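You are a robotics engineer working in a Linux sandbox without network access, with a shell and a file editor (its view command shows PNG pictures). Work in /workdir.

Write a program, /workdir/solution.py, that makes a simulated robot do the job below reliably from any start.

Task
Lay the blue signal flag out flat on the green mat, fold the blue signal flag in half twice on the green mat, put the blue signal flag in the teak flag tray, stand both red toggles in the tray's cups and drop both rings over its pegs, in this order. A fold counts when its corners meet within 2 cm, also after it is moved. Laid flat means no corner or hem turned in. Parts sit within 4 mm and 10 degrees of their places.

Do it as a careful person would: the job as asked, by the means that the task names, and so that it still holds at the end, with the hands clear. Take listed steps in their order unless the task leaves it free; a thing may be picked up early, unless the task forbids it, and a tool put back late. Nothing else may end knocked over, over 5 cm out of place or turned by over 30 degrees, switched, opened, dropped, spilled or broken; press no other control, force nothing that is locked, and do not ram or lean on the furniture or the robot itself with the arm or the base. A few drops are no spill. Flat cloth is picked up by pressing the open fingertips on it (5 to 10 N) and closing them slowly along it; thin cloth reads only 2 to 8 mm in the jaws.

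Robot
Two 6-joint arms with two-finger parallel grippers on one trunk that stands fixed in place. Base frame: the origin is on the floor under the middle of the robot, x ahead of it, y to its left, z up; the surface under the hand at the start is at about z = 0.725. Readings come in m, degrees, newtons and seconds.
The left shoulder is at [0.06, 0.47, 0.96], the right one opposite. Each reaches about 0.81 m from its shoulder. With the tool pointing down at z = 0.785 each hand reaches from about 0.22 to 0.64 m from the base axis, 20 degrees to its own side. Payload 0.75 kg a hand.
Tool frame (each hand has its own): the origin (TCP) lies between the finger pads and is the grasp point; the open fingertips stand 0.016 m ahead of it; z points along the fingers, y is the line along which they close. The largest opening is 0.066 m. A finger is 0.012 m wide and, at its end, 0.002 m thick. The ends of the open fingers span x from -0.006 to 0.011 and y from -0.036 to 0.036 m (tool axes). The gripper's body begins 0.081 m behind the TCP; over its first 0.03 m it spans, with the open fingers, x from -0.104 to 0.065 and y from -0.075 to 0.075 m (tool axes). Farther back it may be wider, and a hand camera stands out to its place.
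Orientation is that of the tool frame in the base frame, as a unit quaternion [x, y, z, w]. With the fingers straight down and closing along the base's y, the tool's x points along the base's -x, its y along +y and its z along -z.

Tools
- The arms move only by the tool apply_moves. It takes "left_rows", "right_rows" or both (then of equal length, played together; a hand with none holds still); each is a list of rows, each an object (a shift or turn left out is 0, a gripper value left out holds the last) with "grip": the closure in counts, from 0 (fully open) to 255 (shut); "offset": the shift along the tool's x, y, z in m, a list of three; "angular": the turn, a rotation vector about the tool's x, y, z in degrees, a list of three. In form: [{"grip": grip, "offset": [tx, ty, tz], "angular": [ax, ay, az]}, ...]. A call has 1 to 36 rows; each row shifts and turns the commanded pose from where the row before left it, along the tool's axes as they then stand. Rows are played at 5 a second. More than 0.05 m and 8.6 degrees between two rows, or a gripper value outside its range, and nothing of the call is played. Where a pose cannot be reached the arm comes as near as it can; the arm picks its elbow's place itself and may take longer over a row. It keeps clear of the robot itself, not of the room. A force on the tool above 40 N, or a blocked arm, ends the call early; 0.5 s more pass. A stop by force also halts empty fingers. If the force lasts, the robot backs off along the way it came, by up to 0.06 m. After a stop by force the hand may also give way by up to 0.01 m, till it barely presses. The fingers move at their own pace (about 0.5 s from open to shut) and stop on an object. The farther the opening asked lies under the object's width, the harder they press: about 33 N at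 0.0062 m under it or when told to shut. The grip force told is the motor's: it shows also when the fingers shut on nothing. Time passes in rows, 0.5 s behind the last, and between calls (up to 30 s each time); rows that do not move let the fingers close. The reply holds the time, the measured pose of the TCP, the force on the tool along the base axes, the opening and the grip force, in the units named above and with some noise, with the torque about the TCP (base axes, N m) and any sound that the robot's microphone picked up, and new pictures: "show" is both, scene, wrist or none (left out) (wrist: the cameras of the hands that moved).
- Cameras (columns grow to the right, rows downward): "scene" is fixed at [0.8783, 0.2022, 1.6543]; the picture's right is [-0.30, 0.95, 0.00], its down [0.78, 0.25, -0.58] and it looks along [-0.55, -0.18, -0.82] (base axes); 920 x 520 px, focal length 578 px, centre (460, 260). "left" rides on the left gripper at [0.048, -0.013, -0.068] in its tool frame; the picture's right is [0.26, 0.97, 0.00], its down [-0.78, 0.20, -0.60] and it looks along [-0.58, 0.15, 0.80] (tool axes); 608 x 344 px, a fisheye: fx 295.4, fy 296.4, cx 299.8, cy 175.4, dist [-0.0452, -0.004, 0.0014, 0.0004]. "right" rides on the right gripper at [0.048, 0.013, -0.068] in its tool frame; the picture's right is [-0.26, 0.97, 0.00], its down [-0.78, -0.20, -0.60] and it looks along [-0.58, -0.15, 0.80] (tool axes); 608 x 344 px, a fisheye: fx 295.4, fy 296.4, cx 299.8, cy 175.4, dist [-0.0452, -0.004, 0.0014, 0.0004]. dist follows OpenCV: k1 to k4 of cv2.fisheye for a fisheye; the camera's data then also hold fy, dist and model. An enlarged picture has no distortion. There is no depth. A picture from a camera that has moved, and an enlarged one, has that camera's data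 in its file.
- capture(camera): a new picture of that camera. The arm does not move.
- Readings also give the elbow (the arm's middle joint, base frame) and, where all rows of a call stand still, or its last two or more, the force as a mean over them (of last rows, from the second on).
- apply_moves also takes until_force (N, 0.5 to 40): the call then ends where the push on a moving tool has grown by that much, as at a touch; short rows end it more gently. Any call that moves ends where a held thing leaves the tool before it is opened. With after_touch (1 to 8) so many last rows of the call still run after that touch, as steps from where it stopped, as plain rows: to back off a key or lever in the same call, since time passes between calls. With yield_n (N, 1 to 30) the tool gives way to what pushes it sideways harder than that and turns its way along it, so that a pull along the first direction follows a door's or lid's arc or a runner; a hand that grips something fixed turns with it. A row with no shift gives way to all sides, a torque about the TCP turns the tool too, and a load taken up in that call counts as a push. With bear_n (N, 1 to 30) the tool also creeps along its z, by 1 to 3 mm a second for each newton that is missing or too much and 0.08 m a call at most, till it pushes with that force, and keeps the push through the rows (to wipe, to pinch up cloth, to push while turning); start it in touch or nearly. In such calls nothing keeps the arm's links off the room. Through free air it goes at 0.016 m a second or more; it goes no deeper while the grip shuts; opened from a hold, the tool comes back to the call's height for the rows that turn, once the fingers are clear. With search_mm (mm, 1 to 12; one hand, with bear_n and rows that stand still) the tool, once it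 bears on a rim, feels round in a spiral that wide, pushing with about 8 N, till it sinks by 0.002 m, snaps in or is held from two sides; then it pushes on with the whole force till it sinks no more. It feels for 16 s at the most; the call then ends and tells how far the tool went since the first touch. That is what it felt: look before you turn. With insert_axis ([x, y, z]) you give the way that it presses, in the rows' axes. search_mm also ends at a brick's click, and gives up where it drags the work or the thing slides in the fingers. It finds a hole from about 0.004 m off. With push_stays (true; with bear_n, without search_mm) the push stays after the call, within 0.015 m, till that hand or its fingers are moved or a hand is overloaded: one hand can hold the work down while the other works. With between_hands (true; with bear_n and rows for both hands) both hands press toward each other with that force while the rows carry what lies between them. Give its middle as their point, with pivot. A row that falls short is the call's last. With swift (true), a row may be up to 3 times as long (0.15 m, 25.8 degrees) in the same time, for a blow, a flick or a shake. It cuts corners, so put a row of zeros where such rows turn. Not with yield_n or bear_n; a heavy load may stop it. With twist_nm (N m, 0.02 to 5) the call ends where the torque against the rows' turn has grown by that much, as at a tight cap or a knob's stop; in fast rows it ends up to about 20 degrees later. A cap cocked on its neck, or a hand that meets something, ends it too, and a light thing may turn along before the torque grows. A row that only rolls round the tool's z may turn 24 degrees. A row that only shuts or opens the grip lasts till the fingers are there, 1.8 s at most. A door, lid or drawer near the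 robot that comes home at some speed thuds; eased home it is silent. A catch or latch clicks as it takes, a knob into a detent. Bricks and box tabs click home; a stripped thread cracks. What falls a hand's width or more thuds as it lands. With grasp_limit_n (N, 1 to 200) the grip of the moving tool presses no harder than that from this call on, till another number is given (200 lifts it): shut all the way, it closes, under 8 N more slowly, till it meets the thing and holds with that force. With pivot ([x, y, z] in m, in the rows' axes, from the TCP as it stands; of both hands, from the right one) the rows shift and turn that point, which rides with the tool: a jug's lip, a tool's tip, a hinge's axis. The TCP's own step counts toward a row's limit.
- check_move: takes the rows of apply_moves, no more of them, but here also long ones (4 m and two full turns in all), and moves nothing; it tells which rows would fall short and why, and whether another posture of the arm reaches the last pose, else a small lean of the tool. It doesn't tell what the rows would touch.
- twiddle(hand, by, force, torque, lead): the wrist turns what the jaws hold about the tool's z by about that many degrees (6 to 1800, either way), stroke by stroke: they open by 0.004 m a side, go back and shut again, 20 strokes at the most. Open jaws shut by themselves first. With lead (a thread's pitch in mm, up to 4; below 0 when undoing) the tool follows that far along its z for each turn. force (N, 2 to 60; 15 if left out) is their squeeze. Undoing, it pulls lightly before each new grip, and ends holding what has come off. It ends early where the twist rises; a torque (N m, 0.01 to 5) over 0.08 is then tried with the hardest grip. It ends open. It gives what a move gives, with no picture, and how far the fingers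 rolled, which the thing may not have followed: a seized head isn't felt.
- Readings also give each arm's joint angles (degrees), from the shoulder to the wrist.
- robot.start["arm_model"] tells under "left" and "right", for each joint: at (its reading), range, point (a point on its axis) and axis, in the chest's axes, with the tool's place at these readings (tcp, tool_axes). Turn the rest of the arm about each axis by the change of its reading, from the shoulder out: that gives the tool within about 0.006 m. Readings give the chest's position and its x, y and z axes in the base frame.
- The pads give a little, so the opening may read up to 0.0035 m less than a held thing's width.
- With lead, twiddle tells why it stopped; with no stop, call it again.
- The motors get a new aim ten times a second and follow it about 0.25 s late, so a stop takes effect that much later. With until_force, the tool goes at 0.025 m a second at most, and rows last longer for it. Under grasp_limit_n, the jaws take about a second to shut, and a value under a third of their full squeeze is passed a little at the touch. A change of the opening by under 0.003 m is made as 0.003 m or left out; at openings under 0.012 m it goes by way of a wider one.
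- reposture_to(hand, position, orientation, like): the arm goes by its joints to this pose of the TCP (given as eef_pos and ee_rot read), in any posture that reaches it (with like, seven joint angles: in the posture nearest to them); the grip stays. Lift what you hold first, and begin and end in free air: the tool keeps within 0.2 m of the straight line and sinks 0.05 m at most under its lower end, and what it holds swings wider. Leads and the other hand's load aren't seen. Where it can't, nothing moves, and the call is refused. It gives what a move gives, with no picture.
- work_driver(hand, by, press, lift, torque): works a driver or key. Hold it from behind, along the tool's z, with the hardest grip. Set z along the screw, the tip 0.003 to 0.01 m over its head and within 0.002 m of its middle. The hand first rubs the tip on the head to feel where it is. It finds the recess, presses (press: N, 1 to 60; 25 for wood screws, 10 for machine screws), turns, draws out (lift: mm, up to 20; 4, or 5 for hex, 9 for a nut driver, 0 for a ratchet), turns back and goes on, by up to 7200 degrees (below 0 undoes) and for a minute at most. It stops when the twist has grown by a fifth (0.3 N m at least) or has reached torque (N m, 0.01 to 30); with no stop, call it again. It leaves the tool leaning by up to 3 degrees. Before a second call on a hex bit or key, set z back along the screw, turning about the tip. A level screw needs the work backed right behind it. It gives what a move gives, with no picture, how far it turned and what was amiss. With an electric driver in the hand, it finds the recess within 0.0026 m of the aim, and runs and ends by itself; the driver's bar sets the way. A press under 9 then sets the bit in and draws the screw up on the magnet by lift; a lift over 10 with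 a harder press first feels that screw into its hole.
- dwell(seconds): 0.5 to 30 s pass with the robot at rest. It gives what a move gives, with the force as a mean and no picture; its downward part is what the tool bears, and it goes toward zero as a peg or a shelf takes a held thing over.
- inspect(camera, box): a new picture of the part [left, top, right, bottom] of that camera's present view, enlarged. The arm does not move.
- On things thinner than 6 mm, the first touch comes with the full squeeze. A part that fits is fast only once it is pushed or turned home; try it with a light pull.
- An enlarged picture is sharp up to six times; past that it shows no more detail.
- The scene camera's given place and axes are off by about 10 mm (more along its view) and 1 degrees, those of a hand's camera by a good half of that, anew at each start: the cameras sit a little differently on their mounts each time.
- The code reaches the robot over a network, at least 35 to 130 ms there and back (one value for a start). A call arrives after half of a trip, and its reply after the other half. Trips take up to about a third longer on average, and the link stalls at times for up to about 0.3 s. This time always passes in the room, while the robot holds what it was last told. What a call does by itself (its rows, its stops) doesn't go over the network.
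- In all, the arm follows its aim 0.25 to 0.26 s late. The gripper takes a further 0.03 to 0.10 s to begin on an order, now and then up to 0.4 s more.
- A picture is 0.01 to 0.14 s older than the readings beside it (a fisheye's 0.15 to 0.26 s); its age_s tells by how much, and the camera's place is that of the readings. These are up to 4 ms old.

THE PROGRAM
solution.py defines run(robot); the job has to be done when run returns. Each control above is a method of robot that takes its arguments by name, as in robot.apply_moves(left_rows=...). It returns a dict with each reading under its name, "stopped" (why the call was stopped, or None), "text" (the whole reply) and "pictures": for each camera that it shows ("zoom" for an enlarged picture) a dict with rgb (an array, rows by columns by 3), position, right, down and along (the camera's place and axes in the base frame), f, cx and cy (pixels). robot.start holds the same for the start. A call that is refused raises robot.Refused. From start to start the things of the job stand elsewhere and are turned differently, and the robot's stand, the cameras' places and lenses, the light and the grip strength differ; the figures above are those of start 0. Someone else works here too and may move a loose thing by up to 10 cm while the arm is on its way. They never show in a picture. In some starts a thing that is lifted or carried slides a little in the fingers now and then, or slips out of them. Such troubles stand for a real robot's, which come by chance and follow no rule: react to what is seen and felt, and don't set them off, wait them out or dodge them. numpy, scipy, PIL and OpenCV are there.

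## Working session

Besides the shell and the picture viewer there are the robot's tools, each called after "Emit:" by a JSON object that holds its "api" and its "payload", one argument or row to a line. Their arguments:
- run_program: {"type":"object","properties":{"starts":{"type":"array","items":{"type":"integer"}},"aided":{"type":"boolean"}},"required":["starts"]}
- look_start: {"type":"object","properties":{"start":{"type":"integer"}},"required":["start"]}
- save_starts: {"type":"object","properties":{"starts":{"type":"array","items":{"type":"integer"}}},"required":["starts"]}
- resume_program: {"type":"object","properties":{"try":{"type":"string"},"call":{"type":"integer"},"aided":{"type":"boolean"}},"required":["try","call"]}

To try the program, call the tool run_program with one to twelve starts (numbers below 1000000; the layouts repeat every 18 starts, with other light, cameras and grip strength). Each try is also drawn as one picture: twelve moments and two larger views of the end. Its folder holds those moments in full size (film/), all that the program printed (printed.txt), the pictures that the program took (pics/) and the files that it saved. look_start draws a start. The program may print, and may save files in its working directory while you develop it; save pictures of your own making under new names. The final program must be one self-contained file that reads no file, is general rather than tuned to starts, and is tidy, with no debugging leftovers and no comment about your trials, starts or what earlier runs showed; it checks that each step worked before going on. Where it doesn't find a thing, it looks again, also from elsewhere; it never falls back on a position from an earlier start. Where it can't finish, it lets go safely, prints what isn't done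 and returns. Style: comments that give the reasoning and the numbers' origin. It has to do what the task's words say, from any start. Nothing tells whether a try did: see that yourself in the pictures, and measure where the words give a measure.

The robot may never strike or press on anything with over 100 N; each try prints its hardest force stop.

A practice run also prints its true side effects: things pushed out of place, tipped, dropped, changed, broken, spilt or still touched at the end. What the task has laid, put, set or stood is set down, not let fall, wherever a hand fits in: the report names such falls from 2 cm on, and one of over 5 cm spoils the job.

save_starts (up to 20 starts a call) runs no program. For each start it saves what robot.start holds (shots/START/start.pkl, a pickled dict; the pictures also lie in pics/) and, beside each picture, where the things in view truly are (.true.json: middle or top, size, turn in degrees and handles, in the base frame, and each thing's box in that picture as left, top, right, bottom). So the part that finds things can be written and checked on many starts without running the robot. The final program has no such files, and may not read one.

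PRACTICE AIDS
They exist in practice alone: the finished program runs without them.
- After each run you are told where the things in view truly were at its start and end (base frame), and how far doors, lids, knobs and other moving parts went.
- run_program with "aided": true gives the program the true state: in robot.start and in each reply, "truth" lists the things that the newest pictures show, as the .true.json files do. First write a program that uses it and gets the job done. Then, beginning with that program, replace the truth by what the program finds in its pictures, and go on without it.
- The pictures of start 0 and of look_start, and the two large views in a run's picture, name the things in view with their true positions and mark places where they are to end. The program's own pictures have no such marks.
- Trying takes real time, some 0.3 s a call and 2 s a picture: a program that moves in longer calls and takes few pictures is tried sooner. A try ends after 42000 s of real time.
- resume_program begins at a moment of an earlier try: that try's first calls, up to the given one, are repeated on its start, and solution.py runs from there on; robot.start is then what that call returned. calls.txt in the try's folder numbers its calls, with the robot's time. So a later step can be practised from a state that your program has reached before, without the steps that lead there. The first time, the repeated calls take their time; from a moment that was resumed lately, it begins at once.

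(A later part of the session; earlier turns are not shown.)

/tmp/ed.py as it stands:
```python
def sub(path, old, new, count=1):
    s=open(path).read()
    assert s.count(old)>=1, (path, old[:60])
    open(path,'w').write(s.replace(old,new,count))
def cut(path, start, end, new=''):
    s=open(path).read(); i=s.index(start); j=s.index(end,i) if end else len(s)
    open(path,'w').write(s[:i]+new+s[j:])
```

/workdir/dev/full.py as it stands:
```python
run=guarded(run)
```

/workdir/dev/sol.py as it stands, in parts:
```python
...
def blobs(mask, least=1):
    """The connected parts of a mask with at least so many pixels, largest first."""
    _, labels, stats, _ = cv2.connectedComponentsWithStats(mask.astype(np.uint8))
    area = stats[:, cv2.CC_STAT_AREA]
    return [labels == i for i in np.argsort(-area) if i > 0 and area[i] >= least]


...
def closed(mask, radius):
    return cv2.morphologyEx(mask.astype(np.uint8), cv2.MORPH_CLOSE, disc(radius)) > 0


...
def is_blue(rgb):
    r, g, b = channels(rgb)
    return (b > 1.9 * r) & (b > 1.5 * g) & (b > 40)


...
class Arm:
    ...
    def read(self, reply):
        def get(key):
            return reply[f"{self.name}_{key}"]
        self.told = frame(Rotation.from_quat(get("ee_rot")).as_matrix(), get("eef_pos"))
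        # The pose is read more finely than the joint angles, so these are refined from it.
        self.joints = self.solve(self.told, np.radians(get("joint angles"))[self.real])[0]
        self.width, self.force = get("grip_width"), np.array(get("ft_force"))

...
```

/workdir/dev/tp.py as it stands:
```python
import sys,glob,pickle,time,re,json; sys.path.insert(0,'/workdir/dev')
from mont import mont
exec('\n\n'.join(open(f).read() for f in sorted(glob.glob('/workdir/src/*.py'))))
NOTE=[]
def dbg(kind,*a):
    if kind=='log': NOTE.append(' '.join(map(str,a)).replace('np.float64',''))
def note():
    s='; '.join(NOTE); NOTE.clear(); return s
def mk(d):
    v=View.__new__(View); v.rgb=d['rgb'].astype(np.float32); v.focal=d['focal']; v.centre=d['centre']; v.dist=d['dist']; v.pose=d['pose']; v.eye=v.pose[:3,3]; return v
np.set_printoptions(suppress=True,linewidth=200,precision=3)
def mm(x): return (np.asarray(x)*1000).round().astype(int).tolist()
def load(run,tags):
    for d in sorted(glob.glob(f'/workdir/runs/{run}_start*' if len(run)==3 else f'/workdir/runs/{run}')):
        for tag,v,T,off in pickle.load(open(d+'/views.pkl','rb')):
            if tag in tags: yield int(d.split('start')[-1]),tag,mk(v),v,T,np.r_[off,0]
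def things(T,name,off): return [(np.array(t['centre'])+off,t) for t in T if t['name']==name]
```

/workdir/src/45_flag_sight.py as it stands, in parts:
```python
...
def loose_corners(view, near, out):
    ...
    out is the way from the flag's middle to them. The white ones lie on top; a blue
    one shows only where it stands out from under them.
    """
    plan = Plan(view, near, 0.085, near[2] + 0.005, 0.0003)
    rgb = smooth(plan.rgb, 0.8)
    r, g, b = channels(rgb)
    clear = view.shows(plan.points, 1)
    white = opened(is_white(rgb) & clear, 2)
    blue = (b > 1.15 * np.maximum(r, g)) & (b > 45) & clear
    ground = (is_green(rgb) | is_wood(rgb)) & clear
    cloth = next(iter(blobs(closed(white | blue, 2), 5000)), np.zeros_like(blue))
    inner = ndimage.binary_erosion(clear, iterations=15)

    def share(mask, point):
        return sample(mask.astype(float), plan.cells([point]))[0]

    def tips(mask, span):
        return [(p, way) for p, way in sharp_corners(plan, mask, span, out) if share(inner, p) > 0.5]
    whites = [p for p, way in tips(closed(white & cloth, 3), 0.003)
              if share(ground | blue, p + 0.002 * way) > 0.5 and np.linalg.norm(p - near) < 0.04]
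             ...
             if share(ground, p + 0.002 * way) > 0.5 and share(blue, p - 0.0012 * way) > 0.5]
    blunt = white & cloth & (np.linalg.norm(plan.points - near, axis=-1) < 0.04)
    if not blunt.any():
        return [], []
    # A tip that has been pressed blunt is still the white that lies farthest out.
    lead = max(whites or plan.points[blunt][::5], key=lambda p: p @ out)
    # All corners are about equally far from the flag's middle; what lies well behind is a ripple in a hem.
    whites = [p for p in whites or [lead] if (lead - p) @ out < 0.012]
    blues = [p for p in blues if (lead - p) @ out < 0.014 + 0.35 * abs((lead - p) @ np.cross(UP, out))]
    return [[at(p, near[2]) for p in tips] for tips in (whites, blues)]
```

```bash
cd /workdir; time python3 /tmp/td.py 058,060,061 060:255:3 060:257:4 060:262:3 058:257:4 058:261:1 060:260:2
```

```text
058 252:0 r 55 H 31 S 32 W [[8, 0], [13, -7]] B [[-16, 7]] true [[9, 1, 5], [-16, 8, 6], [-3, 2, 0], [10, -10, 13]] 
058 252:1 r 55 H 4 S 0 W [[-2, -1]] B [] true [[0, 3, 4], [-2, -1, 2], [-1, -1, 0], [2, -1, 0]] 
058 252:2 r 78 H 6 S 5 W [[4, -1]] B [[1, -5]] true [[0, 3, 12], [-2, -3, 9], [-2, 0, 8], [4, -1, 8]] 
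058 253:0 r 49 H 19 S 0 W [[6, 5]] B [] true [[6, 5, 7], [3, 1, 3], [3, -4, 1], [-12, -1, 13]] under
058 253:1 r 49 H 10 S 0 W [[1, 1]] B [] true [[3, 4, 1], [1, 2, 2], [1, -3, 1], [-3, -4, 16]] under
058 253:2 r 45 H 12 S 0 W [[5, 2]] B [] true [[5, 5, 10], [0, 0, 11], [0, -4, 10], [-5, -1, 20]] under
058 254:0 r 36 H 18 S 0 W [[10, 3]] B [] true [[12, 0, 2], [-7, 2, 1], [-5, 3, 1], [-1, -6, 22]] under
058 254:1 l 39 H 11 S 0 W [[7, 3]] B [] true [[7, 2, 0], [-4, -1, 1], [-3, 0, 0], [0, -1, 14]] under
058 254:2 r 25 H 16 S 0 W [[9, 0]] B [] true [[10, 0, 7], [-5, -3, 7], [-5, 5, 7], [1, 0, 21]] under
058 255:0 r 45 H 32 S 33 W [[7, 0], [12, -5]] B [[-17, 12]] true [[7, -1, 4], [-17, 11, 4], [2, -2, 2], [8, -9, 12]] 
058 255:1 r 49 H 10 S 7 W [[-1, 3], [3, -2]] B [] true [[0, 5, 2], [-3, 4, 0], [0, -6, 2], [4, -2, 2]] 
058 255:2 r 41 H 13 S 6 W [[-1, 4], [4, 2]] B [] true [[0, 6, 9], [-4, 1, 6], [0, -7, 9], [3, 1, 10]] 
058 256:0 r 44 H 52 S 57 W [[26, 0], [29, -11]] B [[-23, 12]] true [[21, -4, 13], [-23, 14, 3], [-17, 8, 1], [19, -17, 21]] BAD
058 256:1 r 14 H 28 S 0 W [[17, 4]] B [] true [[10, 3, 14], [-6, 11, 2], [-6, 3, 1], [2, -16, 17]] under
058 256:2 r 8 H 44 S 0 W [[20, -5]] B [] true [[12, -4, 19], [-5, 7, 9], [-5, 21, 9], [-2, -23, 25]] BAD
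058 256:3 r 26 H 41 S 0 W [[19, 3]] B [] true [[12, 1, 19], [-8, 4, 8], [-10, 16, 7], [8, -21, 19]] under
058 257:0 r 42 H 25 S 21 W [[9, -3], [11, -8]] B [[-2, 9]] true [[8, -3, 8], [-11, 8, 11], [-4, 7, 11], [6, -11, 16]] 
058 257:1 r 39 H 12 S 9 W [[5, 1], [3, -7]] B [] true [[4, 2, 12], [-5, 2, 8], [-3, 1, 7], [5, -5, 10]] 
058 257:2 r 36 H 22 S 22 W [[11, 6], [8, -8]] B [[-8, 8]] true [[7, 2, 24], [-4, 1, 16], [-8, 8, 14], [6, -10, 21]] 
058 257:3 r 16 H 20 S 24 W [[6, -6]] B [[-8, 6], [-7, -2], [-2, -17]] true [[7, -2, 13], [-6, 0, 11], [-9, 7, 14], [7, -5, 11]] BAD
058 257:4 r 8 H 16 S 0 W [[39, 7]] B [] true [[8, 3, 6], [-5, -3, 6], [-8, 2, 7], [7, -1, 7]] BAD
058 257:5 r 19 H 17 S 0 W [[37, 14]] B [] true [[7, 5, 11], [-8, -4, 7], [-7, -3, 6], [7, 4, 11]] BAD
058 258:0 r 38 H 25 S 19 W [[9, 3]] B [[-9, 9]] true [[8, 3, 6], [1, -2, 3], [-9, 11, 3], [0, -12, 17]] 
058 258:1 r 40 H 18 S 15 W [[8, 0]] B [[-6, 6]] true [[7, 1, 5], [-2, -2, 1], [-6, 8, 3], [0, -8, 9]] 
058 258:2 r 41 H 28 S 8 W [[3, 4]] B [[-4, 7]] true [[4, 6, 1], [-6, 1, 1], [-4, 9, 0], [5, -17, 8]] under
058 258:3 r 22 H 42 S 21 W [[4, -1]] B [[-7, 17]] true [[8, 2, 7], [-3, 3, 6], [-4, 19, 9], [-1, -23, 19]] under
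058 258:4 r 19 H 47 S 18 W [[5, 7]] B [[-12, 13]] true [[10, 10, 9], [-2, 5, 8], [-8, 16, 8], [1, -30, 6]] under
058 258:5 r 29 H 44 S 10 W [[-3, 9]] B [[-5, -1]] true [[0, 13, 9], [0, 2, 7], [-10, 13, 7], [10, -26, 8]] under
058 259:0 l 53 H 44 S 42 W [[-7, 12]] B [[25, -17]] true [[-8, 12, 5], [-14, 5, 1], [24, -18, 1], [-3, 2, 12]] 
058 259:1 l 57 H 17 S 12 W [[-2, 1]] B [[9, 2]] true [[-1, -1, 15], [-9, 1, 1], [9, 1, 1], [1, -1, 15]] 
058 259:2 l 53 H 19 S 11 W [[1, 5]] B [[9, -3]] true [[1, 6, 6], [-10, -7, 1], [9, -4, 1], [1, 5, 6]] under
058 259:3 r 76 H 25 S 18 W [[-8, 3]] B [[8, -5]] true [[-1, 7, 13], [-8, -11, 7], [15, 0, 7], [-4, 4, 12]] BAD
058 259:4 r 72 H 23 S 5 W [[-12, -4], [-7, -5]] B [] true [[7, 3, 11], [-8, -13, 7], [9, 3, 7], [-8, 6, 10]] BAD
058 260:0 r 42 H 21 S 22 W [[7, 8]] B [[8, -15]] true [[4, 8, 7], [-5, 5, 3], [7, -12, 1], [-7, 0, 13]] 
058 260:1 r 46 H 18 S 16 W [[10, 7]] B [[9, -8]] true [[2, 3, 25], [-4, 6, 3], [10, -6, 2], [-8, -2, 27]] BAD
058 260:2 r 49 H 19 S 15 W [[1, 7], [6, 1]] B [[9, -6]] true [[0, 3, 4], [-3, 2, 1], [11, -3, 2], [-8, -1, 24]] 
058 260:3 r 32 H 29 S 31 W [[4, 17]] B [[8, -14]] true [[0, 8, 10], [-1, 0, 6], [11, -15, 6], [-8, 7, 32]] BAD
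058 260:4 r 31 H 22 S 12 W [[4, 8]] B [[3, 1], [7, -4]] true [[2, 2, 7], [-3, -5, 7], [10, -5, 7], [-9, 7, 15]] under
058 261:0 l 52 H 26 S 26 W [[-9, 6]] B [[0, 2], [16, -3]] true [[-9, 7, 7], [-1, 2, 3], [15, -4, 1], [-3, -4, 14]] 
058 261:1 l 55 H 6 S 60 W [[-2, -1]] B [[-55, 6], [5, 1]] true [[-1, 0, 12], [-2, 0, 2], [3, 1, 2], [-2, -2, 13]] BAD
058 261:2 r 77 H 15 S 10 W [[2, 4], [8, -3]] B [] true [[0, 1, 15], [-5, 1, 8], [-1, 6, 8], [5, -8, 20]] 
058 262:0 r 43 H 41 S 0 W [[8, 14]] B [] true [[9, 15, 4], [-5, -24, 1], [3, -3, 1], [-7, 11, 15]] under
058 262:1 r 42 H 39 S 0 W [[7, 11]] B [] true [[9, 12, 2], [-8, -23, 5], [0, -3, 0], [-2, 14, 1]] under
058 262:2 r 41 H 43 S 19 W [[4, 13]] B [[0, -5]] true [[7, 15, 7], [-5, -26, 12], [3, -3, 6], [-5, 14, 7]] under
058 263:0 l 46 H 22 S 22 W [[-7, 3]] B [[-2, 6], [13, -6]] true [[-6, 4, 6], [-2, 5, 5], [13, -8, 1], [-5, -2, 12]] 
058 263:1 l 47 H 4 S 0 W [[-2, 0]] B [] true [[-1, 1, 9], [1, 2, 3], [1, -1, 0], [-2, -2, 12]] 
058 263:2 r 58 H 10 S 5 W [[-4, 3]] B [[1, 0]] true [[-3, 0, 19], [4, -1, 12], [5, 2, 6], [-4, -2, 19]] 
060 252:0 r 44 H 44 S 42 W [[-5, 20], [1, 6]] B [[8, -21]] true [[-3, 22, 3], [-2, -4, 0], [10, -20, 2], [-5, 4, 17]] 
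060 252:1 r 46 H 37 S 39 W [[4, 17]] B [[9, -22]] true [[3, 14, 14], [-12, -4, 1], [12, -22, 1], [-2, 10, 8]] 
060 252:2 r 70 H 38 S 41 W [[3, 22]] B [[25, -13]] true [[-6, 14, 29], [-5, -12, 12], [21, -13, 13], [-9, 10, 20]] BAD
060 252:3 r 71 H 42 S 8 W [[-8, 18], [-1, 19]] B [] true [[-8, 15, 31], [-3, -12, 10], [23, -13, 11], [-11, 11, 23]] BAD
060 253:0 r 40 H 45 S 44 W [[-13, 14], [-4, 11]] B [[5, -4], [15, -19]] true [[-6, 11, 7], [6, -2, 4], [17, -18, 1], [-18, 11, 16]] 
060 253:1 r 54 H 30 S 29 W [[-11, 5], [-3, 4]] B [[-1, -4], [10, -16]] true [[-2, 7, 3], [1, -2, 2], [11, -14, 2], [-10, 8, 2]] 
060 253:2 r 55 H 26 S 24 W [[-3, 5]] B [[12, -14]] true [[-2, 7, 0], [-6, 0, 1], [12, -13, 5], [-5, 7, 10]] 
060 253:3 r 52 H 25 S 23 W [[-1, 6]] B [[11, -14]] true [[-2, 9, 13], [-6, -1, 9], [9, -13, 9], [-2, 5, 15]] 
060 253:4 r 55 H 20 S 18 W [[1, 6]] B [[4, -13]] true [[0, 9, 12], [-3, -4, 8], [5, -10, 8], [-1, 6, 15]] 
060 254:0 l 37 H 61 S 39 W [[2, 9]] B [[19, -26]] true [[3, 9, 4], [-22, 16, 3], [20, -29, 1], [-1, 3, 12]] under
060 254:1 r 40 H 15 S 0 W [[13, 6]] B [] true [[5, 3, 13], [-10, 5, 1], [2, -4, 2], [1, -3, 14]] BAD
060 254:2 r 33 H 18 S 0 W [[17, 6]] B [] true [[7, 2, 25], [-10, 6, 12], [4, -5, 6], [1, -5, 24]] BAD
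060 254:3 r 32 H 22 S 26 W [[15, 1]] B [[-9, 9]] true [[9, 0, 23], [-11, 8, 12], [2, 0, 6], [1, -7, 24]] 
060 254:4 r 37 H 8 S 0 W [[14, 6]] B [] true [[4, 2, 25], [-3, -1, 7], [1, -3, 6], [-1, 1, 25]] BAD
060 255:0 r 46 H 30 S 30 W [[8, -7]] B [[-11, 17], [4, 2]] true [[7, -8, 4], [-14, 15, 9], [4, 4, 1], [2, -10, 12]] 
060 255:1 r 44 H 9 S 6 W [[1, -2]] B [[0, 4], [3, 0]] true [[0, -1, 6], [1, 5, 0], [3, 1, 4], [-4, -3, 13]] 
060 255:2 r 40 H 8 S 8 W [[3, -3]] B [[-2, 3], [3, 0]] true [[2, -3, 10], [-3, 4, 8], [0, 2, 12], [0, -3, 14]] 
060 255:3 r 33 H 10 S -1000 W [] B [] true [[4, -3, 10], [-5, 1, 9], [-2, 5, 8], [3, -3, 20]] under
060 256:0 r 43 H 31 S 32 W [[16, -3]] B [[-15, 5]] true [[15, -2, 5], [-15, 7, 3], [-6, 0, 0], [7, -3, 13]] 
060 256:1 r 47 H 21 S 0 W [[8, 7]] B [] true [[3, 5, 15], [3, 5, 1], [4, 0, 0], [-11, -11, 17]] under
060 256:2 r 54 H 22 S 10 W [[-1, 11], [8, 10]] B [] true [[4, 7, 21], [2, 4, 7], [5, 0, 6], [-11, -9, 23]] under
060 256:3 r 55 H 22 S 0 W [[11, 14]] B [] true [[5, 7, 27], [3, 2, 9], [5, -1, 7], [-12, -7, 22]] BAD
060 257:0 r 52 H 36 S 11 W [[12, 4], [14, -7]] B [] true [[13, 6, 3], [-22, 8, 2], [-1, -6, 0], [10, -9, 14]] under
060 257:1 r 57 H 34 S 34 W [[13, 4]] B [[-21, 5]] true [[14, 6, 5], [-20, 8, 2], [-4, -8, 0], [9, -6, 15]] 
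060 257:2 r 55 H 26 S 0 W [[-6, 11]] B [] true [[-7, 10, 11], [-2, 8, 1], [8, -11, 1], [1, -8, 17]] under
060 257:3 r 53 H 28 S 36 W [[-2, 7], [22, -14]] B [[-9, 6]] true [[-3, 8, 14], [-7, 9, 7], [1, -3, 6], [10, -13, 19]] BAD
060 257:4 r 50 H 18 S -1000 W [] B [] true [[-7, 7, 20], [5, 6, 6], [6, -5, 6], [-2, -7, 12]] under
060 258:0 r 40 H 47 S 49 W [[25, -11]] B [[-19, 11], [-14, 5]] true [[21, -10, 9], [-20, 13, 5], [-12, 8, 1], [11, -9, 16]] 
060 258:1 r 47 H 14 S 15 W [[10, -3]] B [[-5, 2]] true [[8, 0, 1], [-5, 5, 2], [-3, 2, 0], [1, -5, 7]] 
060 258:2 r 29 H 13 S 0 W [[7, -1]] B [] true [[8, -2, 8], [-4, 3, 9], [-3, 1, 6], [-2, -2, 16]] under
060 258:3 r 30 H 11 S 0 W [[5, -1]] B [] true [[7, 1, 6], [-1, 1, 7], [-4, 0, 7], [-1, -3, 15]] under
060 259:0 l 47 H 13 S 5 W [[2, -3]] B [[5, 1]] true [[2, -3, 6], [5, 2, 7], [1, 2, 0], [-8, -1, 14]] under
060 259:1 l 45 H 12 S 8 W [[-1, -6]] B [[1, 1], [5, -1]] true [[2, 1, 9], [5, -2, 0], [1, 1, 2], [-7, 1, 9]] 
060 259:2 r 67 H 15 S 10 W [[-2, -6]] B [[-7, 2], [1, -4]] true [[1, 1, 16], [7, -1, 6], [-2, 6, 8], [-7, -6, 16]] 
060 259:3 r 67 H 14 S 0 W [[-4, 1]] B [] true [[0, 3, 16], [6, -1, 8], [-1, 4, 7], [-7, -6, 19]] under
060 260:0 r 47 H 36 S 28 W [[6, 6]] B [[14, -20]] true [[6, 9, 2], [-15, 3, 1], [15, -18, 1], [-6, 7, 14]] under
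060 260:1 r 50 H 23 S 22 W [[3, 5]] B [[4, -17]] true [[1, 7, 11], [-5, -1, 0], [3, -14, 0], [0, 8, 1]] 
060 260:2 r 40 H 26 S 0 W [[5, 14]] B [] true [[2, 8, 17], [-6, -1, 6], [2, -16, 7], [2, 10, 18]] under
060 260:3 r 35 H 29 S 31 W [[6, 13]] B [[3, -18]] true [[4, 9, 19], [-9, -1, 8], [4, -18, 7], [1, 11, 13]] 
060 260:4 r 35 H 34 S 36 W [[7, 16]] B [[6, -20]] true [[4, 11, 21], [-8, -1, 6], [7, -21, 6], [-2, 12, 23]] 
060 261:0 l 37 H 21 S 19 W [[9, -6]] B [[-7, 6], [3, 2]] true [[8, -7, 3], [-8, 6, 6], [2, 0, 1], [-3, 2, 15]] 
060 261:1 l 42 H 29 S 10 W [[5, -6]] B [[2, 4], [7, 2]] true [[3, -15, 7], [2, 4, 6], [7, 1, 1], [-11, 11, 22]] under
060 261:2 l 53 H 30 S 23 W [[-8, 1]] B [[5, 1], [14, 0]] true [[-5, -12, 15], [5, 2, 6], [14, -1, 1], [-14, 10, 20]] BAD
060 261:3 r 81 H 24 S 22 W [[-8, 7]] B [[15, 6]] true [[0, -11, 22], [-2, 4, 11], [13, 8, 8], [-10, -1, 26]] 
060 261:4 r 91 H 15 S 10 W [[-5, 7]] B [[5, 5]] true [[4, -10, 22], [-2, 3, 9], [4, 5, 11], [-5, 1, 23]] 
060 262:0 r 43 H 35 S 22 W [[-3, 4]] B [[4, 2], [14, -10]] true [[-4, 4, 7], [4, 2, 6], [17, -9, 1], [-17, 4, 14]] under
060 262:1 r 48 H 12 S 11 W [[-4, 3]] B [[1, -2], [4, -6]] true [[-3, 4, 1], [3, -1, 0], [5, -4, 1], [-6, 0, 5]] 
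060 262:2 r 48 H 13 S 7 W [[-3, 1]] B [[-1, -1], [3, -3]] true [[-2, 3, 8], [1, 0, 7], [6, -1, 7], [-7, -1, 11]] 
060 262:3 r 52 H 9 S -1000 W [] B [] true [[-2, 4, 12], [2, -2, 11], [4, 1, 11], [-5, -3, 14]] under
061 252:0 r 52 H 25 S 26 W [[-3, -7], [3, -11]] B [[-6, 13], [4, 4]] true [[-1, -7, 5], [-7, 12, 9], [7, 6, 0], [1, -12, 12]] 
061 252:1 r 50 H 13 S 12 W [[-5, -6]] B [[3, 4]] true [[-1, -3, 3], [-3, 3, 3], [6, 5, 0], [-1, -6, 2]] 
061 253:0 r 41 H 19 S 22 W [[10, 2], [9, -8]] B [[-6, 8]] true [[7, 2, 10], [-7, 8, 10], [-5, -1, 6], [4, -8, 16]] 
061 253:1 r 40 H 24 S 20 W [[8, -5]] B [[-9, 6], [-7, 1]] true [[11, -4, 12], [-11, 6, 12], [-7, 3, 4], [6, -4, 14]] 
061 253:2 r 41 H 7 S 0 W [[0, 0]] B [] true [[2, 3, 5], [-2, 2, 4], [0, -4, 0], [1, 0, 4]] 
061 254:0 l 48 H 21 S 21 W [[6, -6]] B [[-8, 9], [1, 5]] true [[7, -6, 4], [-6, 11, 8], [1, 5, 1], [-2, -9, 13]] 
061 254:1 l 50 H 18 S 18 W [[6, -6]] B [[-8, 5], [3, 3]] true [[8, -5, 6], [-6, 7, 8], [4, 3, 1], [-6, -5, 13]] 
061 255:0 r 42 H 38 S 37 W [[-9, 10], [-5, 3]] B [[6, 1], [21, -12]] true [[-12, 9, 12], [3, 0, 8], [20, -12, 4], [-10, 2, 17]] 
061 255:1 r 49 H 23 S 20 W [[-3, 7], [2, 1]] B [[14, -5]] true [[-5, 6, 9], [-7, -1, 4], [16, -3, 1], [-3, -3, 21]] 
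061 255:2 r 48 H 16 S 14 W [[-2, 5], [-1, 0]] B [[9, -2]] true [[-1, 0, 3], [-5, -5, 1], [10, 0, 3], [-5, 5, 9]] 
061 256:0 r 39 H 45 S 45 W [[1, 4]] B [[-10, 14], [17, -22]] true [[0, 4, 5], [-11, 14, 5], [18, -21, 1], [-8, 4, 14]] 
061 256:1 r 40 H 9 S 0 W [[3, 3]] B [] true [[0, 2, 10], [0, 2, 1], [1, -6, 0], [0, 3, 10]] under
061 257:0 r 43 H 71 S 68 W [[-16, 16], [-13, 6]] B [[-5, 10], [31, -34]] true [[-16, 17, 7], [-4, 12, 4], [34, -34, 1], [-16, 6, 14]] 
061 257:1 r 46 H 78 S 75 W [[-16, 17], [-16, 8]] B [[-14, 10], [39, -34]] true [[-17, 17, 10], [-12, 12, 0], [43, -33, 1], [-16, 4, 0]] 
061 258:0 r 42 H 26 S 26 W [[13, -7]] B [[-8, 8], [-2, 5]] true [[12, -5, 5], [-4, 6, 8], [-9, 10, 5], [0, -10, 13]] 
061 258:1 r 41 H 24 S 6 W [[3, -1]] B [[0, 5]] true [[3, 2, 2], [-1, 6, 5], [-2, 8, 3], [0, -16, 14]] under
061 259:0 l 48 H 42 S 42 W [[13, -11]] B [[-20, 15], [-3, 12]] true [[14, -12, 6], [-19, 15, 8], [-5, 11, 2], [10, -15, 14]] 
061 259:1 l 51 H 14 S 14 W [[6, -4]] B [[-5, 5], [0, 7]] true [[5, -5, 0], [-6, 4, 1], [-1, 7, 1], [2, -5, 1]] 
061 260:0 r 44 H 31 S 21 W [[7, 5]] B [[10, -16]] true [[4, 6, 5], [-9, 9, 4], [10, -16, 1], [-5, 2, 12]] under
061 260:1 r 50 H 22 S 23 W [[11, 7]] B [[-2, 12], [12, -7]] true [[1, -1, 26], [-6, 8, 13], [13, -5, 1], [-8, -3, 30]] BAD
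061 260:2 r 50 H 17 S 13 W [[3, 2]] B [[3, -11]] true [[4, 5, 2], [-3, 2, 2], [6, -8, 1], [-7, 3, 4]] 
061 261:0 l 40 H 46 S 44 W [[-4, 6]] B [[-7, 15], [22, -18]] true [[-5, 6, 6], [-8, 16, 6], [21, -20, 1], [-7, -1, 14]] 
061 261:1 l 50 H 19 S 17 W [[0, -1]] B [[-1, 6], [9, -8]] true [[1, 1, 8], [-4, 6, 2], [8, -9, 2], [-3, 1, 3]] 
061 262:0 r 35 H 15 S 14 W [[0, -2]] B [[0, 9], [6, -4]] true [[1, -2, 6], [-1, 8, 10], [8, -3, 2], [-7, -2, 13]] 
061 262:1 r 42 H 10 S 11 W [[-8, -3], [0, -4]] B [[0, 6], [0, -3]] true [[1, -4, 3], [0, 6, 5], [3, -2, 0], [-5, 0, 7]] 
061 263:0 l 47 H 30 S 28 W [[2, 15]] B [[8, -12]] true [[2, 14, 5], [-6, -4, 1], [7, -16, 0], [-2, 5, 14]] 
061 263:1 l 49 H 16 S 0 W [[-2, 3]] B [] true [[7, 3, 9], [-7, -4, 1], [0, -2, 0], [-1, 2, 0]] under
real	0m9.083s
user	0m7.929s
sys	0m1.497s
```

View /workdir/dev/m.png

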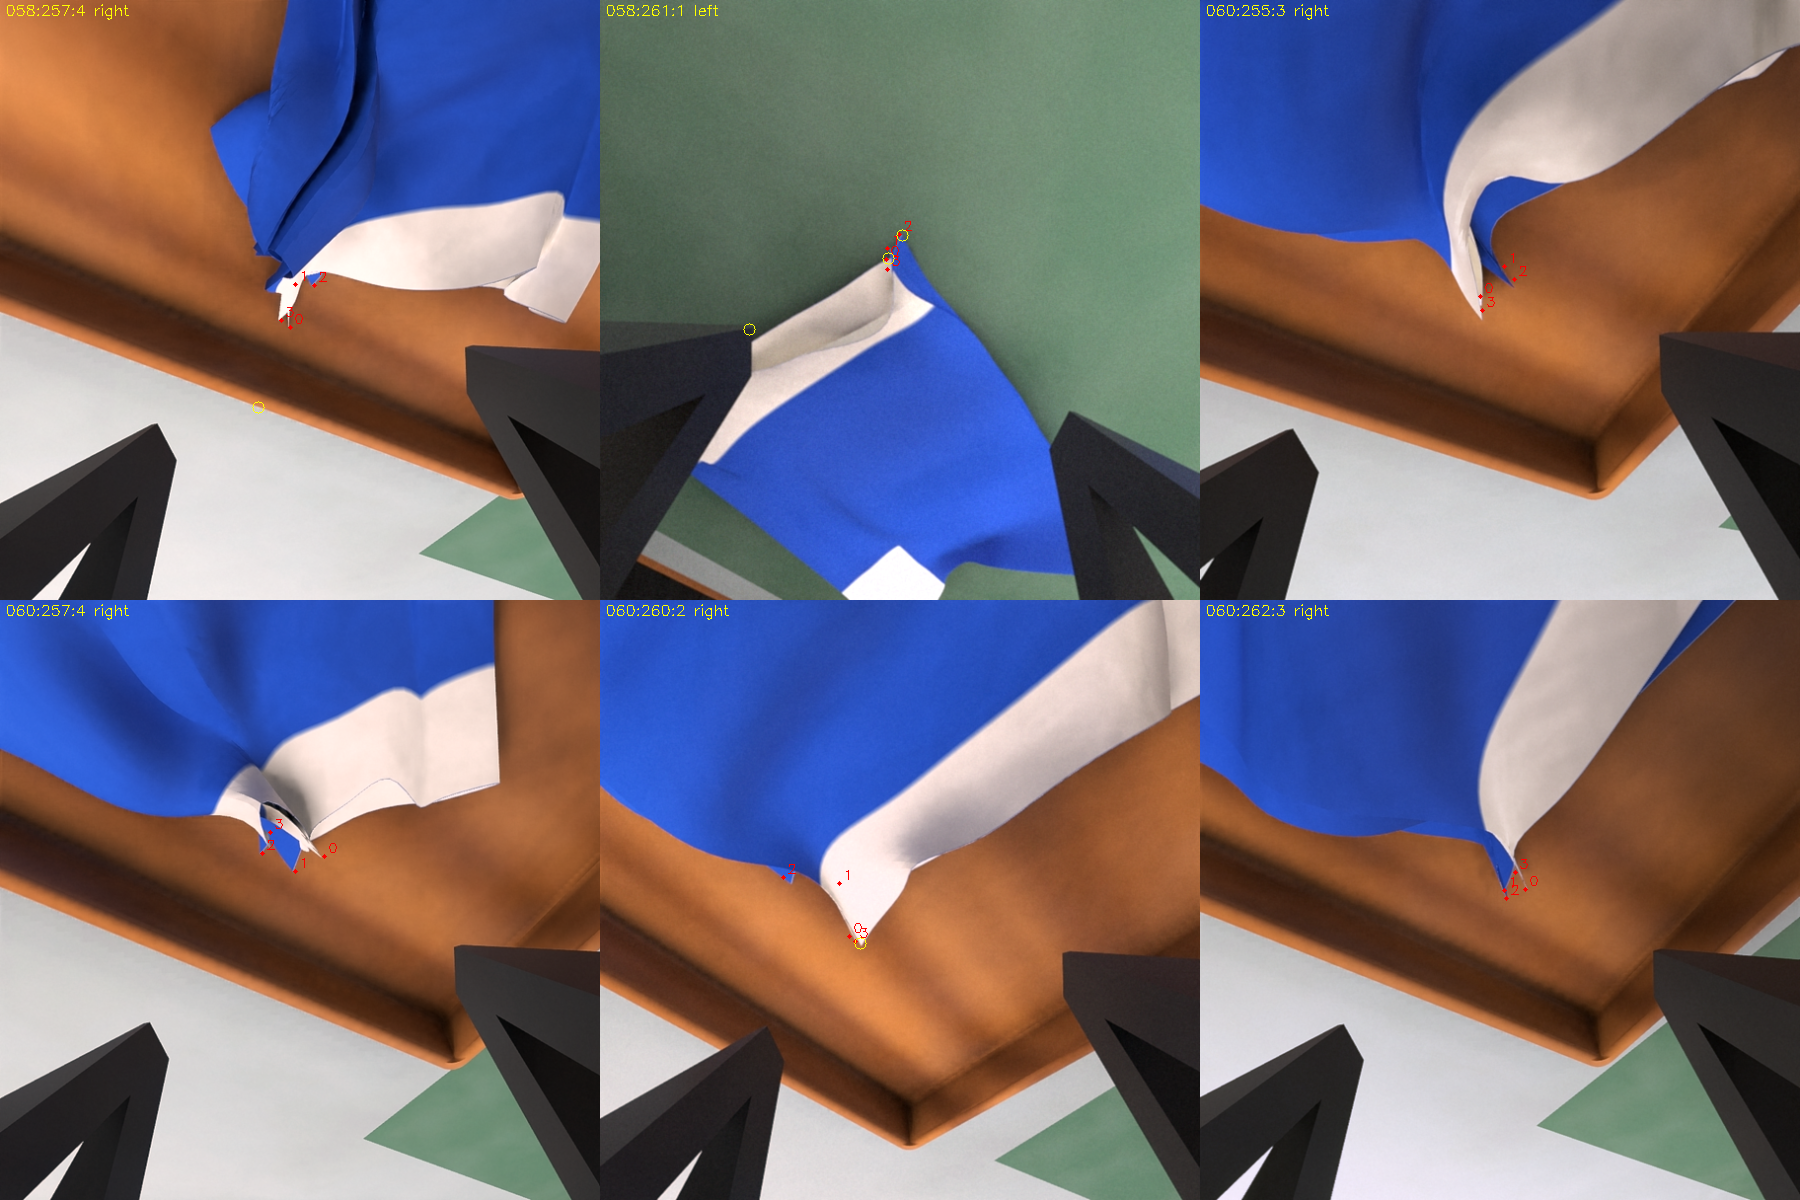

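```bash
cd /workdir; cat > /tmp/e3.py <<'EOF'
exec(open('/tmp/ed.py').read())
p='/workdir/src/45_flag_sight.py'
sub(p,'''    blue = (b > 1.15 * np.maximum(r, g)) & (b > 45) & clear
''','''    # A thin tip is paler than the cloth beside it; so is the sheen on a finger, but that lies apart.
    blue = (b > 1.15 * np.maximum(r, g)) & ndimage.binary_dilation(is_blue(rgb), iterations=10) & clear
''')
sub(p,'''    cloth = next(iter(blobs(closed(white | blue, 2), 5000)), np.zeros_like(blue))
''','''    cloth = max(blobs(closed(white | blue, 2), 5000), key=lambda part: blue[part].sum(), default=blue)
''')
sub(p,"< 0.014 + 0.35 * abs(","< 0.017 + 0.35 * abs(")
EOF
python3 /tmp/e3.py; python3 dev/build.py dev/full.py >/dev/null; python3 /tmp/td.py 058,060,061 > /tmp/td.txt; grep -c BAD /tmp/td.txt; grep -c under /tmp/td.txt; grep -E "BAD|-1000" /tmp/td.txt
```

```text
19
32
058 256:0 r 44 H 52 S 57 W [[26, 0], [29, -11]] B [[-23, 12]] true [[21, -4, 13], [-23, 14, 3], [-17, 8, 1], [19, -17, 21]] BAD
058 256:2 r 8 H 44 S 0 W [[20, -5]] B [] true [[12, -4, 19], [-5, 7, 9], [-5, 21, 9], [-2, -23, 25]] BAD
058 257:3 r 16 H 20 S 31 W [[6, -6]] B [[-8, 6], [-7, -2], [-2, -17], [-9, -24]] true [[7, -2, 13], [-6, 0, 11], [-9, 7, 14], [7, -5, 11]] BAD
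058 257:4 r 8 H 16 S 20 W [[4, -3]] B [[-10, 0], [-2, -11], [-9, -18]] true [[8, 3, 6], [-5, -3, 6], [-8, 2, 7], [7, -1, 7]] BAD
058 257:5 r 19 H 17 S 39 W [[7, 3]] B [[2, -9], [-5, -35]] true [[7, 5, 11], [-8, -4, 7], [-7, -3, 6], [7, 4, 11]] BAD
058 259:3 r 76 H 25 S 18 W [[-8, 3]] B [[8, -5]] true [[-1, 7, 13], [-8, -11, 7], [15, 0, 7], [-4, 4, 12]] BAD
058 259:4 r 72 H 23 S 5 W [[-12, -4], [-7, -5]] B [] true [[7, 3, 11], [-8, -13, 7], [9, 3, 7], [-8, 6, 10]] BAD
058 260:1 r 46 H 18 S 16 W [[10, 7]] B [[9, -8]] true [[2, 3, 25], [-4, 6, 3], [10, -6, 2], [-8, -2, 27]] BAD
058 260:3 r 32 H 29 S 0 W [[4, 17]] B [] true [[0, 8, 10], [-1, 0, 6], [11, -15, 6], [-8, 7, 32]] BAD
060 252:2 r 70 H 38 S 41 W [[3, 22]] B [[25, -13]] true [[-6, 14, 29], [-5, -12, 12], [21, -13, 13], [-9, 10, 20]] BAD
060 252:3 r 71 H 42 S 8 W [[-8, 18], [-1, 19]] B [] true [[-8, 15, 31], [-3, -12, 10], [23, -13, 11], [-11, 11, 23]] BAD
060 254:1 r 40 H 15 S 0 W [[13, 6]] B [] true [[5, 3, 13], [-10, 5, 1], [2, -4, 2], [1, -3, 14]] BAD
060 254:2 r 33 H 18 S 0 W [[17, 6]] B [] true [[7, 2, 25], [-10, 6, 12], [4, -5, 6], [1, -5, 24]] BAD
060 254:4 r 37 H 8 S 0 W [[14, 6]] B [] true [[4, 2, 25], [-3, -1, 7], [1, -3, 6], [-1, 1, 25]] BAD
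060 256:2 r 54 H 22 S 23 W [[-1, 11], [8, 10]] B [[6, -11]] true [[4, 7, 21], [2, 4, 7], [5, 0, 6], [-11, -9, 23]] BAD
060 256:3 r 55 H 22 S 0 W [[11, 14]] B [] true [[5, 7, 27], [3, 2, 9], [5, -1, 7], [-12, -7, 22]] BAD
060 257:3 r 53 H 28 S 36 W [[-2, 7], [22, -14]] B [[-9, 6]] true [[-3, 8, 14], [-7, 9, 7], [1, -3, 6], [10, -13, 19]] BAD
060 261:2 l 53 H 30 S 23 W [[-8, 1]] B [[5, 1], [14, 0]] true [[-5, -12, 15], [5, 2, 6], [14, -1, 1], [-14, 10, 20]] BAD
061 260:1 r 50 H 22 S 23 W [[11, 7]] B [[-2, 12], [12, -7]] true [[1, -1, 26], [-6, 8, 13], [13, -5, 1], [-8, -3, 30]] BAD
```

```bash
cd /workdir; cat dev/build.py; cat dev/full.py; cat dev/e_fold.py; cat dev/e_flag.py; python3 dev/build.py dev/full.py; for l in 0 7; do timeout 500 python3 dev/dry9.py $l 2>&1 | tail -8; done
```

```text
"""build.py [experiment.py ...]: solution.py = src/*.py (+ dev helpers + experiment); without arguments dbg() lines are dropped"""
import sys,glob,re
s='\n\n'.join(open(f).read() for f in sorted(glob.glob('/workdir/src/*.py')))
clean=re.sub(r'(?m)^ *dbg\(.*\n','',s)
open('/workdir/dev/sol.py','w').write(clean)
if len(sys.argv)>1: s+='\n\n'+open('/workdir/dev/devtools.py').read()+'\n\n'+'\n\n'.join(open(f).read() for f in sys.argv[1:])
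else: s=clean
open('/workdir/solution.py','w').write(s)
compile(s,'solution.py','exec')
run=guarded(run)
GATHER[0]=[0.02,0.035][START//2%2]
@guarded
def run(robot):
    rig,mat=begin(robot); log('GATHER',GATHER)
    keeper=TrayKeeper(rig)
    middle=fold_flag(rig,mat,keeper)
    rig.hold(rig.arms,3,show='scene'); shape(rig,'END')
@guarded
def run(robot):
    rig,mat=begin(robot)
    keeper=TrayKeeper(rig)
    middle=fold_flag(rig,mat,keeper)
    stow_flag(rig,keeper,middle)
    shape(rig,'STOWED')
All done.
0 0.415 0.005 185.79999999999742

All done.
7 0.415 0.055 189.59999999999718
```

```bash
cd /workdir; sed -i '/GATHER\[0\]/d; s/; log(.GATHER.,GATHER)//' dev/e_fold.py; cat dev/e_fold.py; python3 dev/build.py; python3 dev/lint.py solution.py -u; awk 'length>110' solution.py | wc -l; wc -l solution.py; grep -n "dbg\|open(\|import" solution.py; rm -rf src_062; cp -r src src_062; cp solution.py dev/final_062.py
```

```text
@guarded
def run(robot):
    rig,mat=begin(robot)
    keeper=TrayKeeper(rig)
    middle=fold_flag(rig,mat,keeper)
    rig.hold(rig.arms,3,show='scene'); shape(rig,'END')
long lines [527, 917, 1010, 1021, 1241, 1246, 1258, 1487, 1538, 1904, 1946, 1957, 2000, 2025]
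14
2195 solution.py
2:import itertools
4:import cv2
5:import numpy as np
6:from scipy import ndimage
7:from scipy.optimize import least_squares
8:from scipy.spatial.transform import Rotation
```

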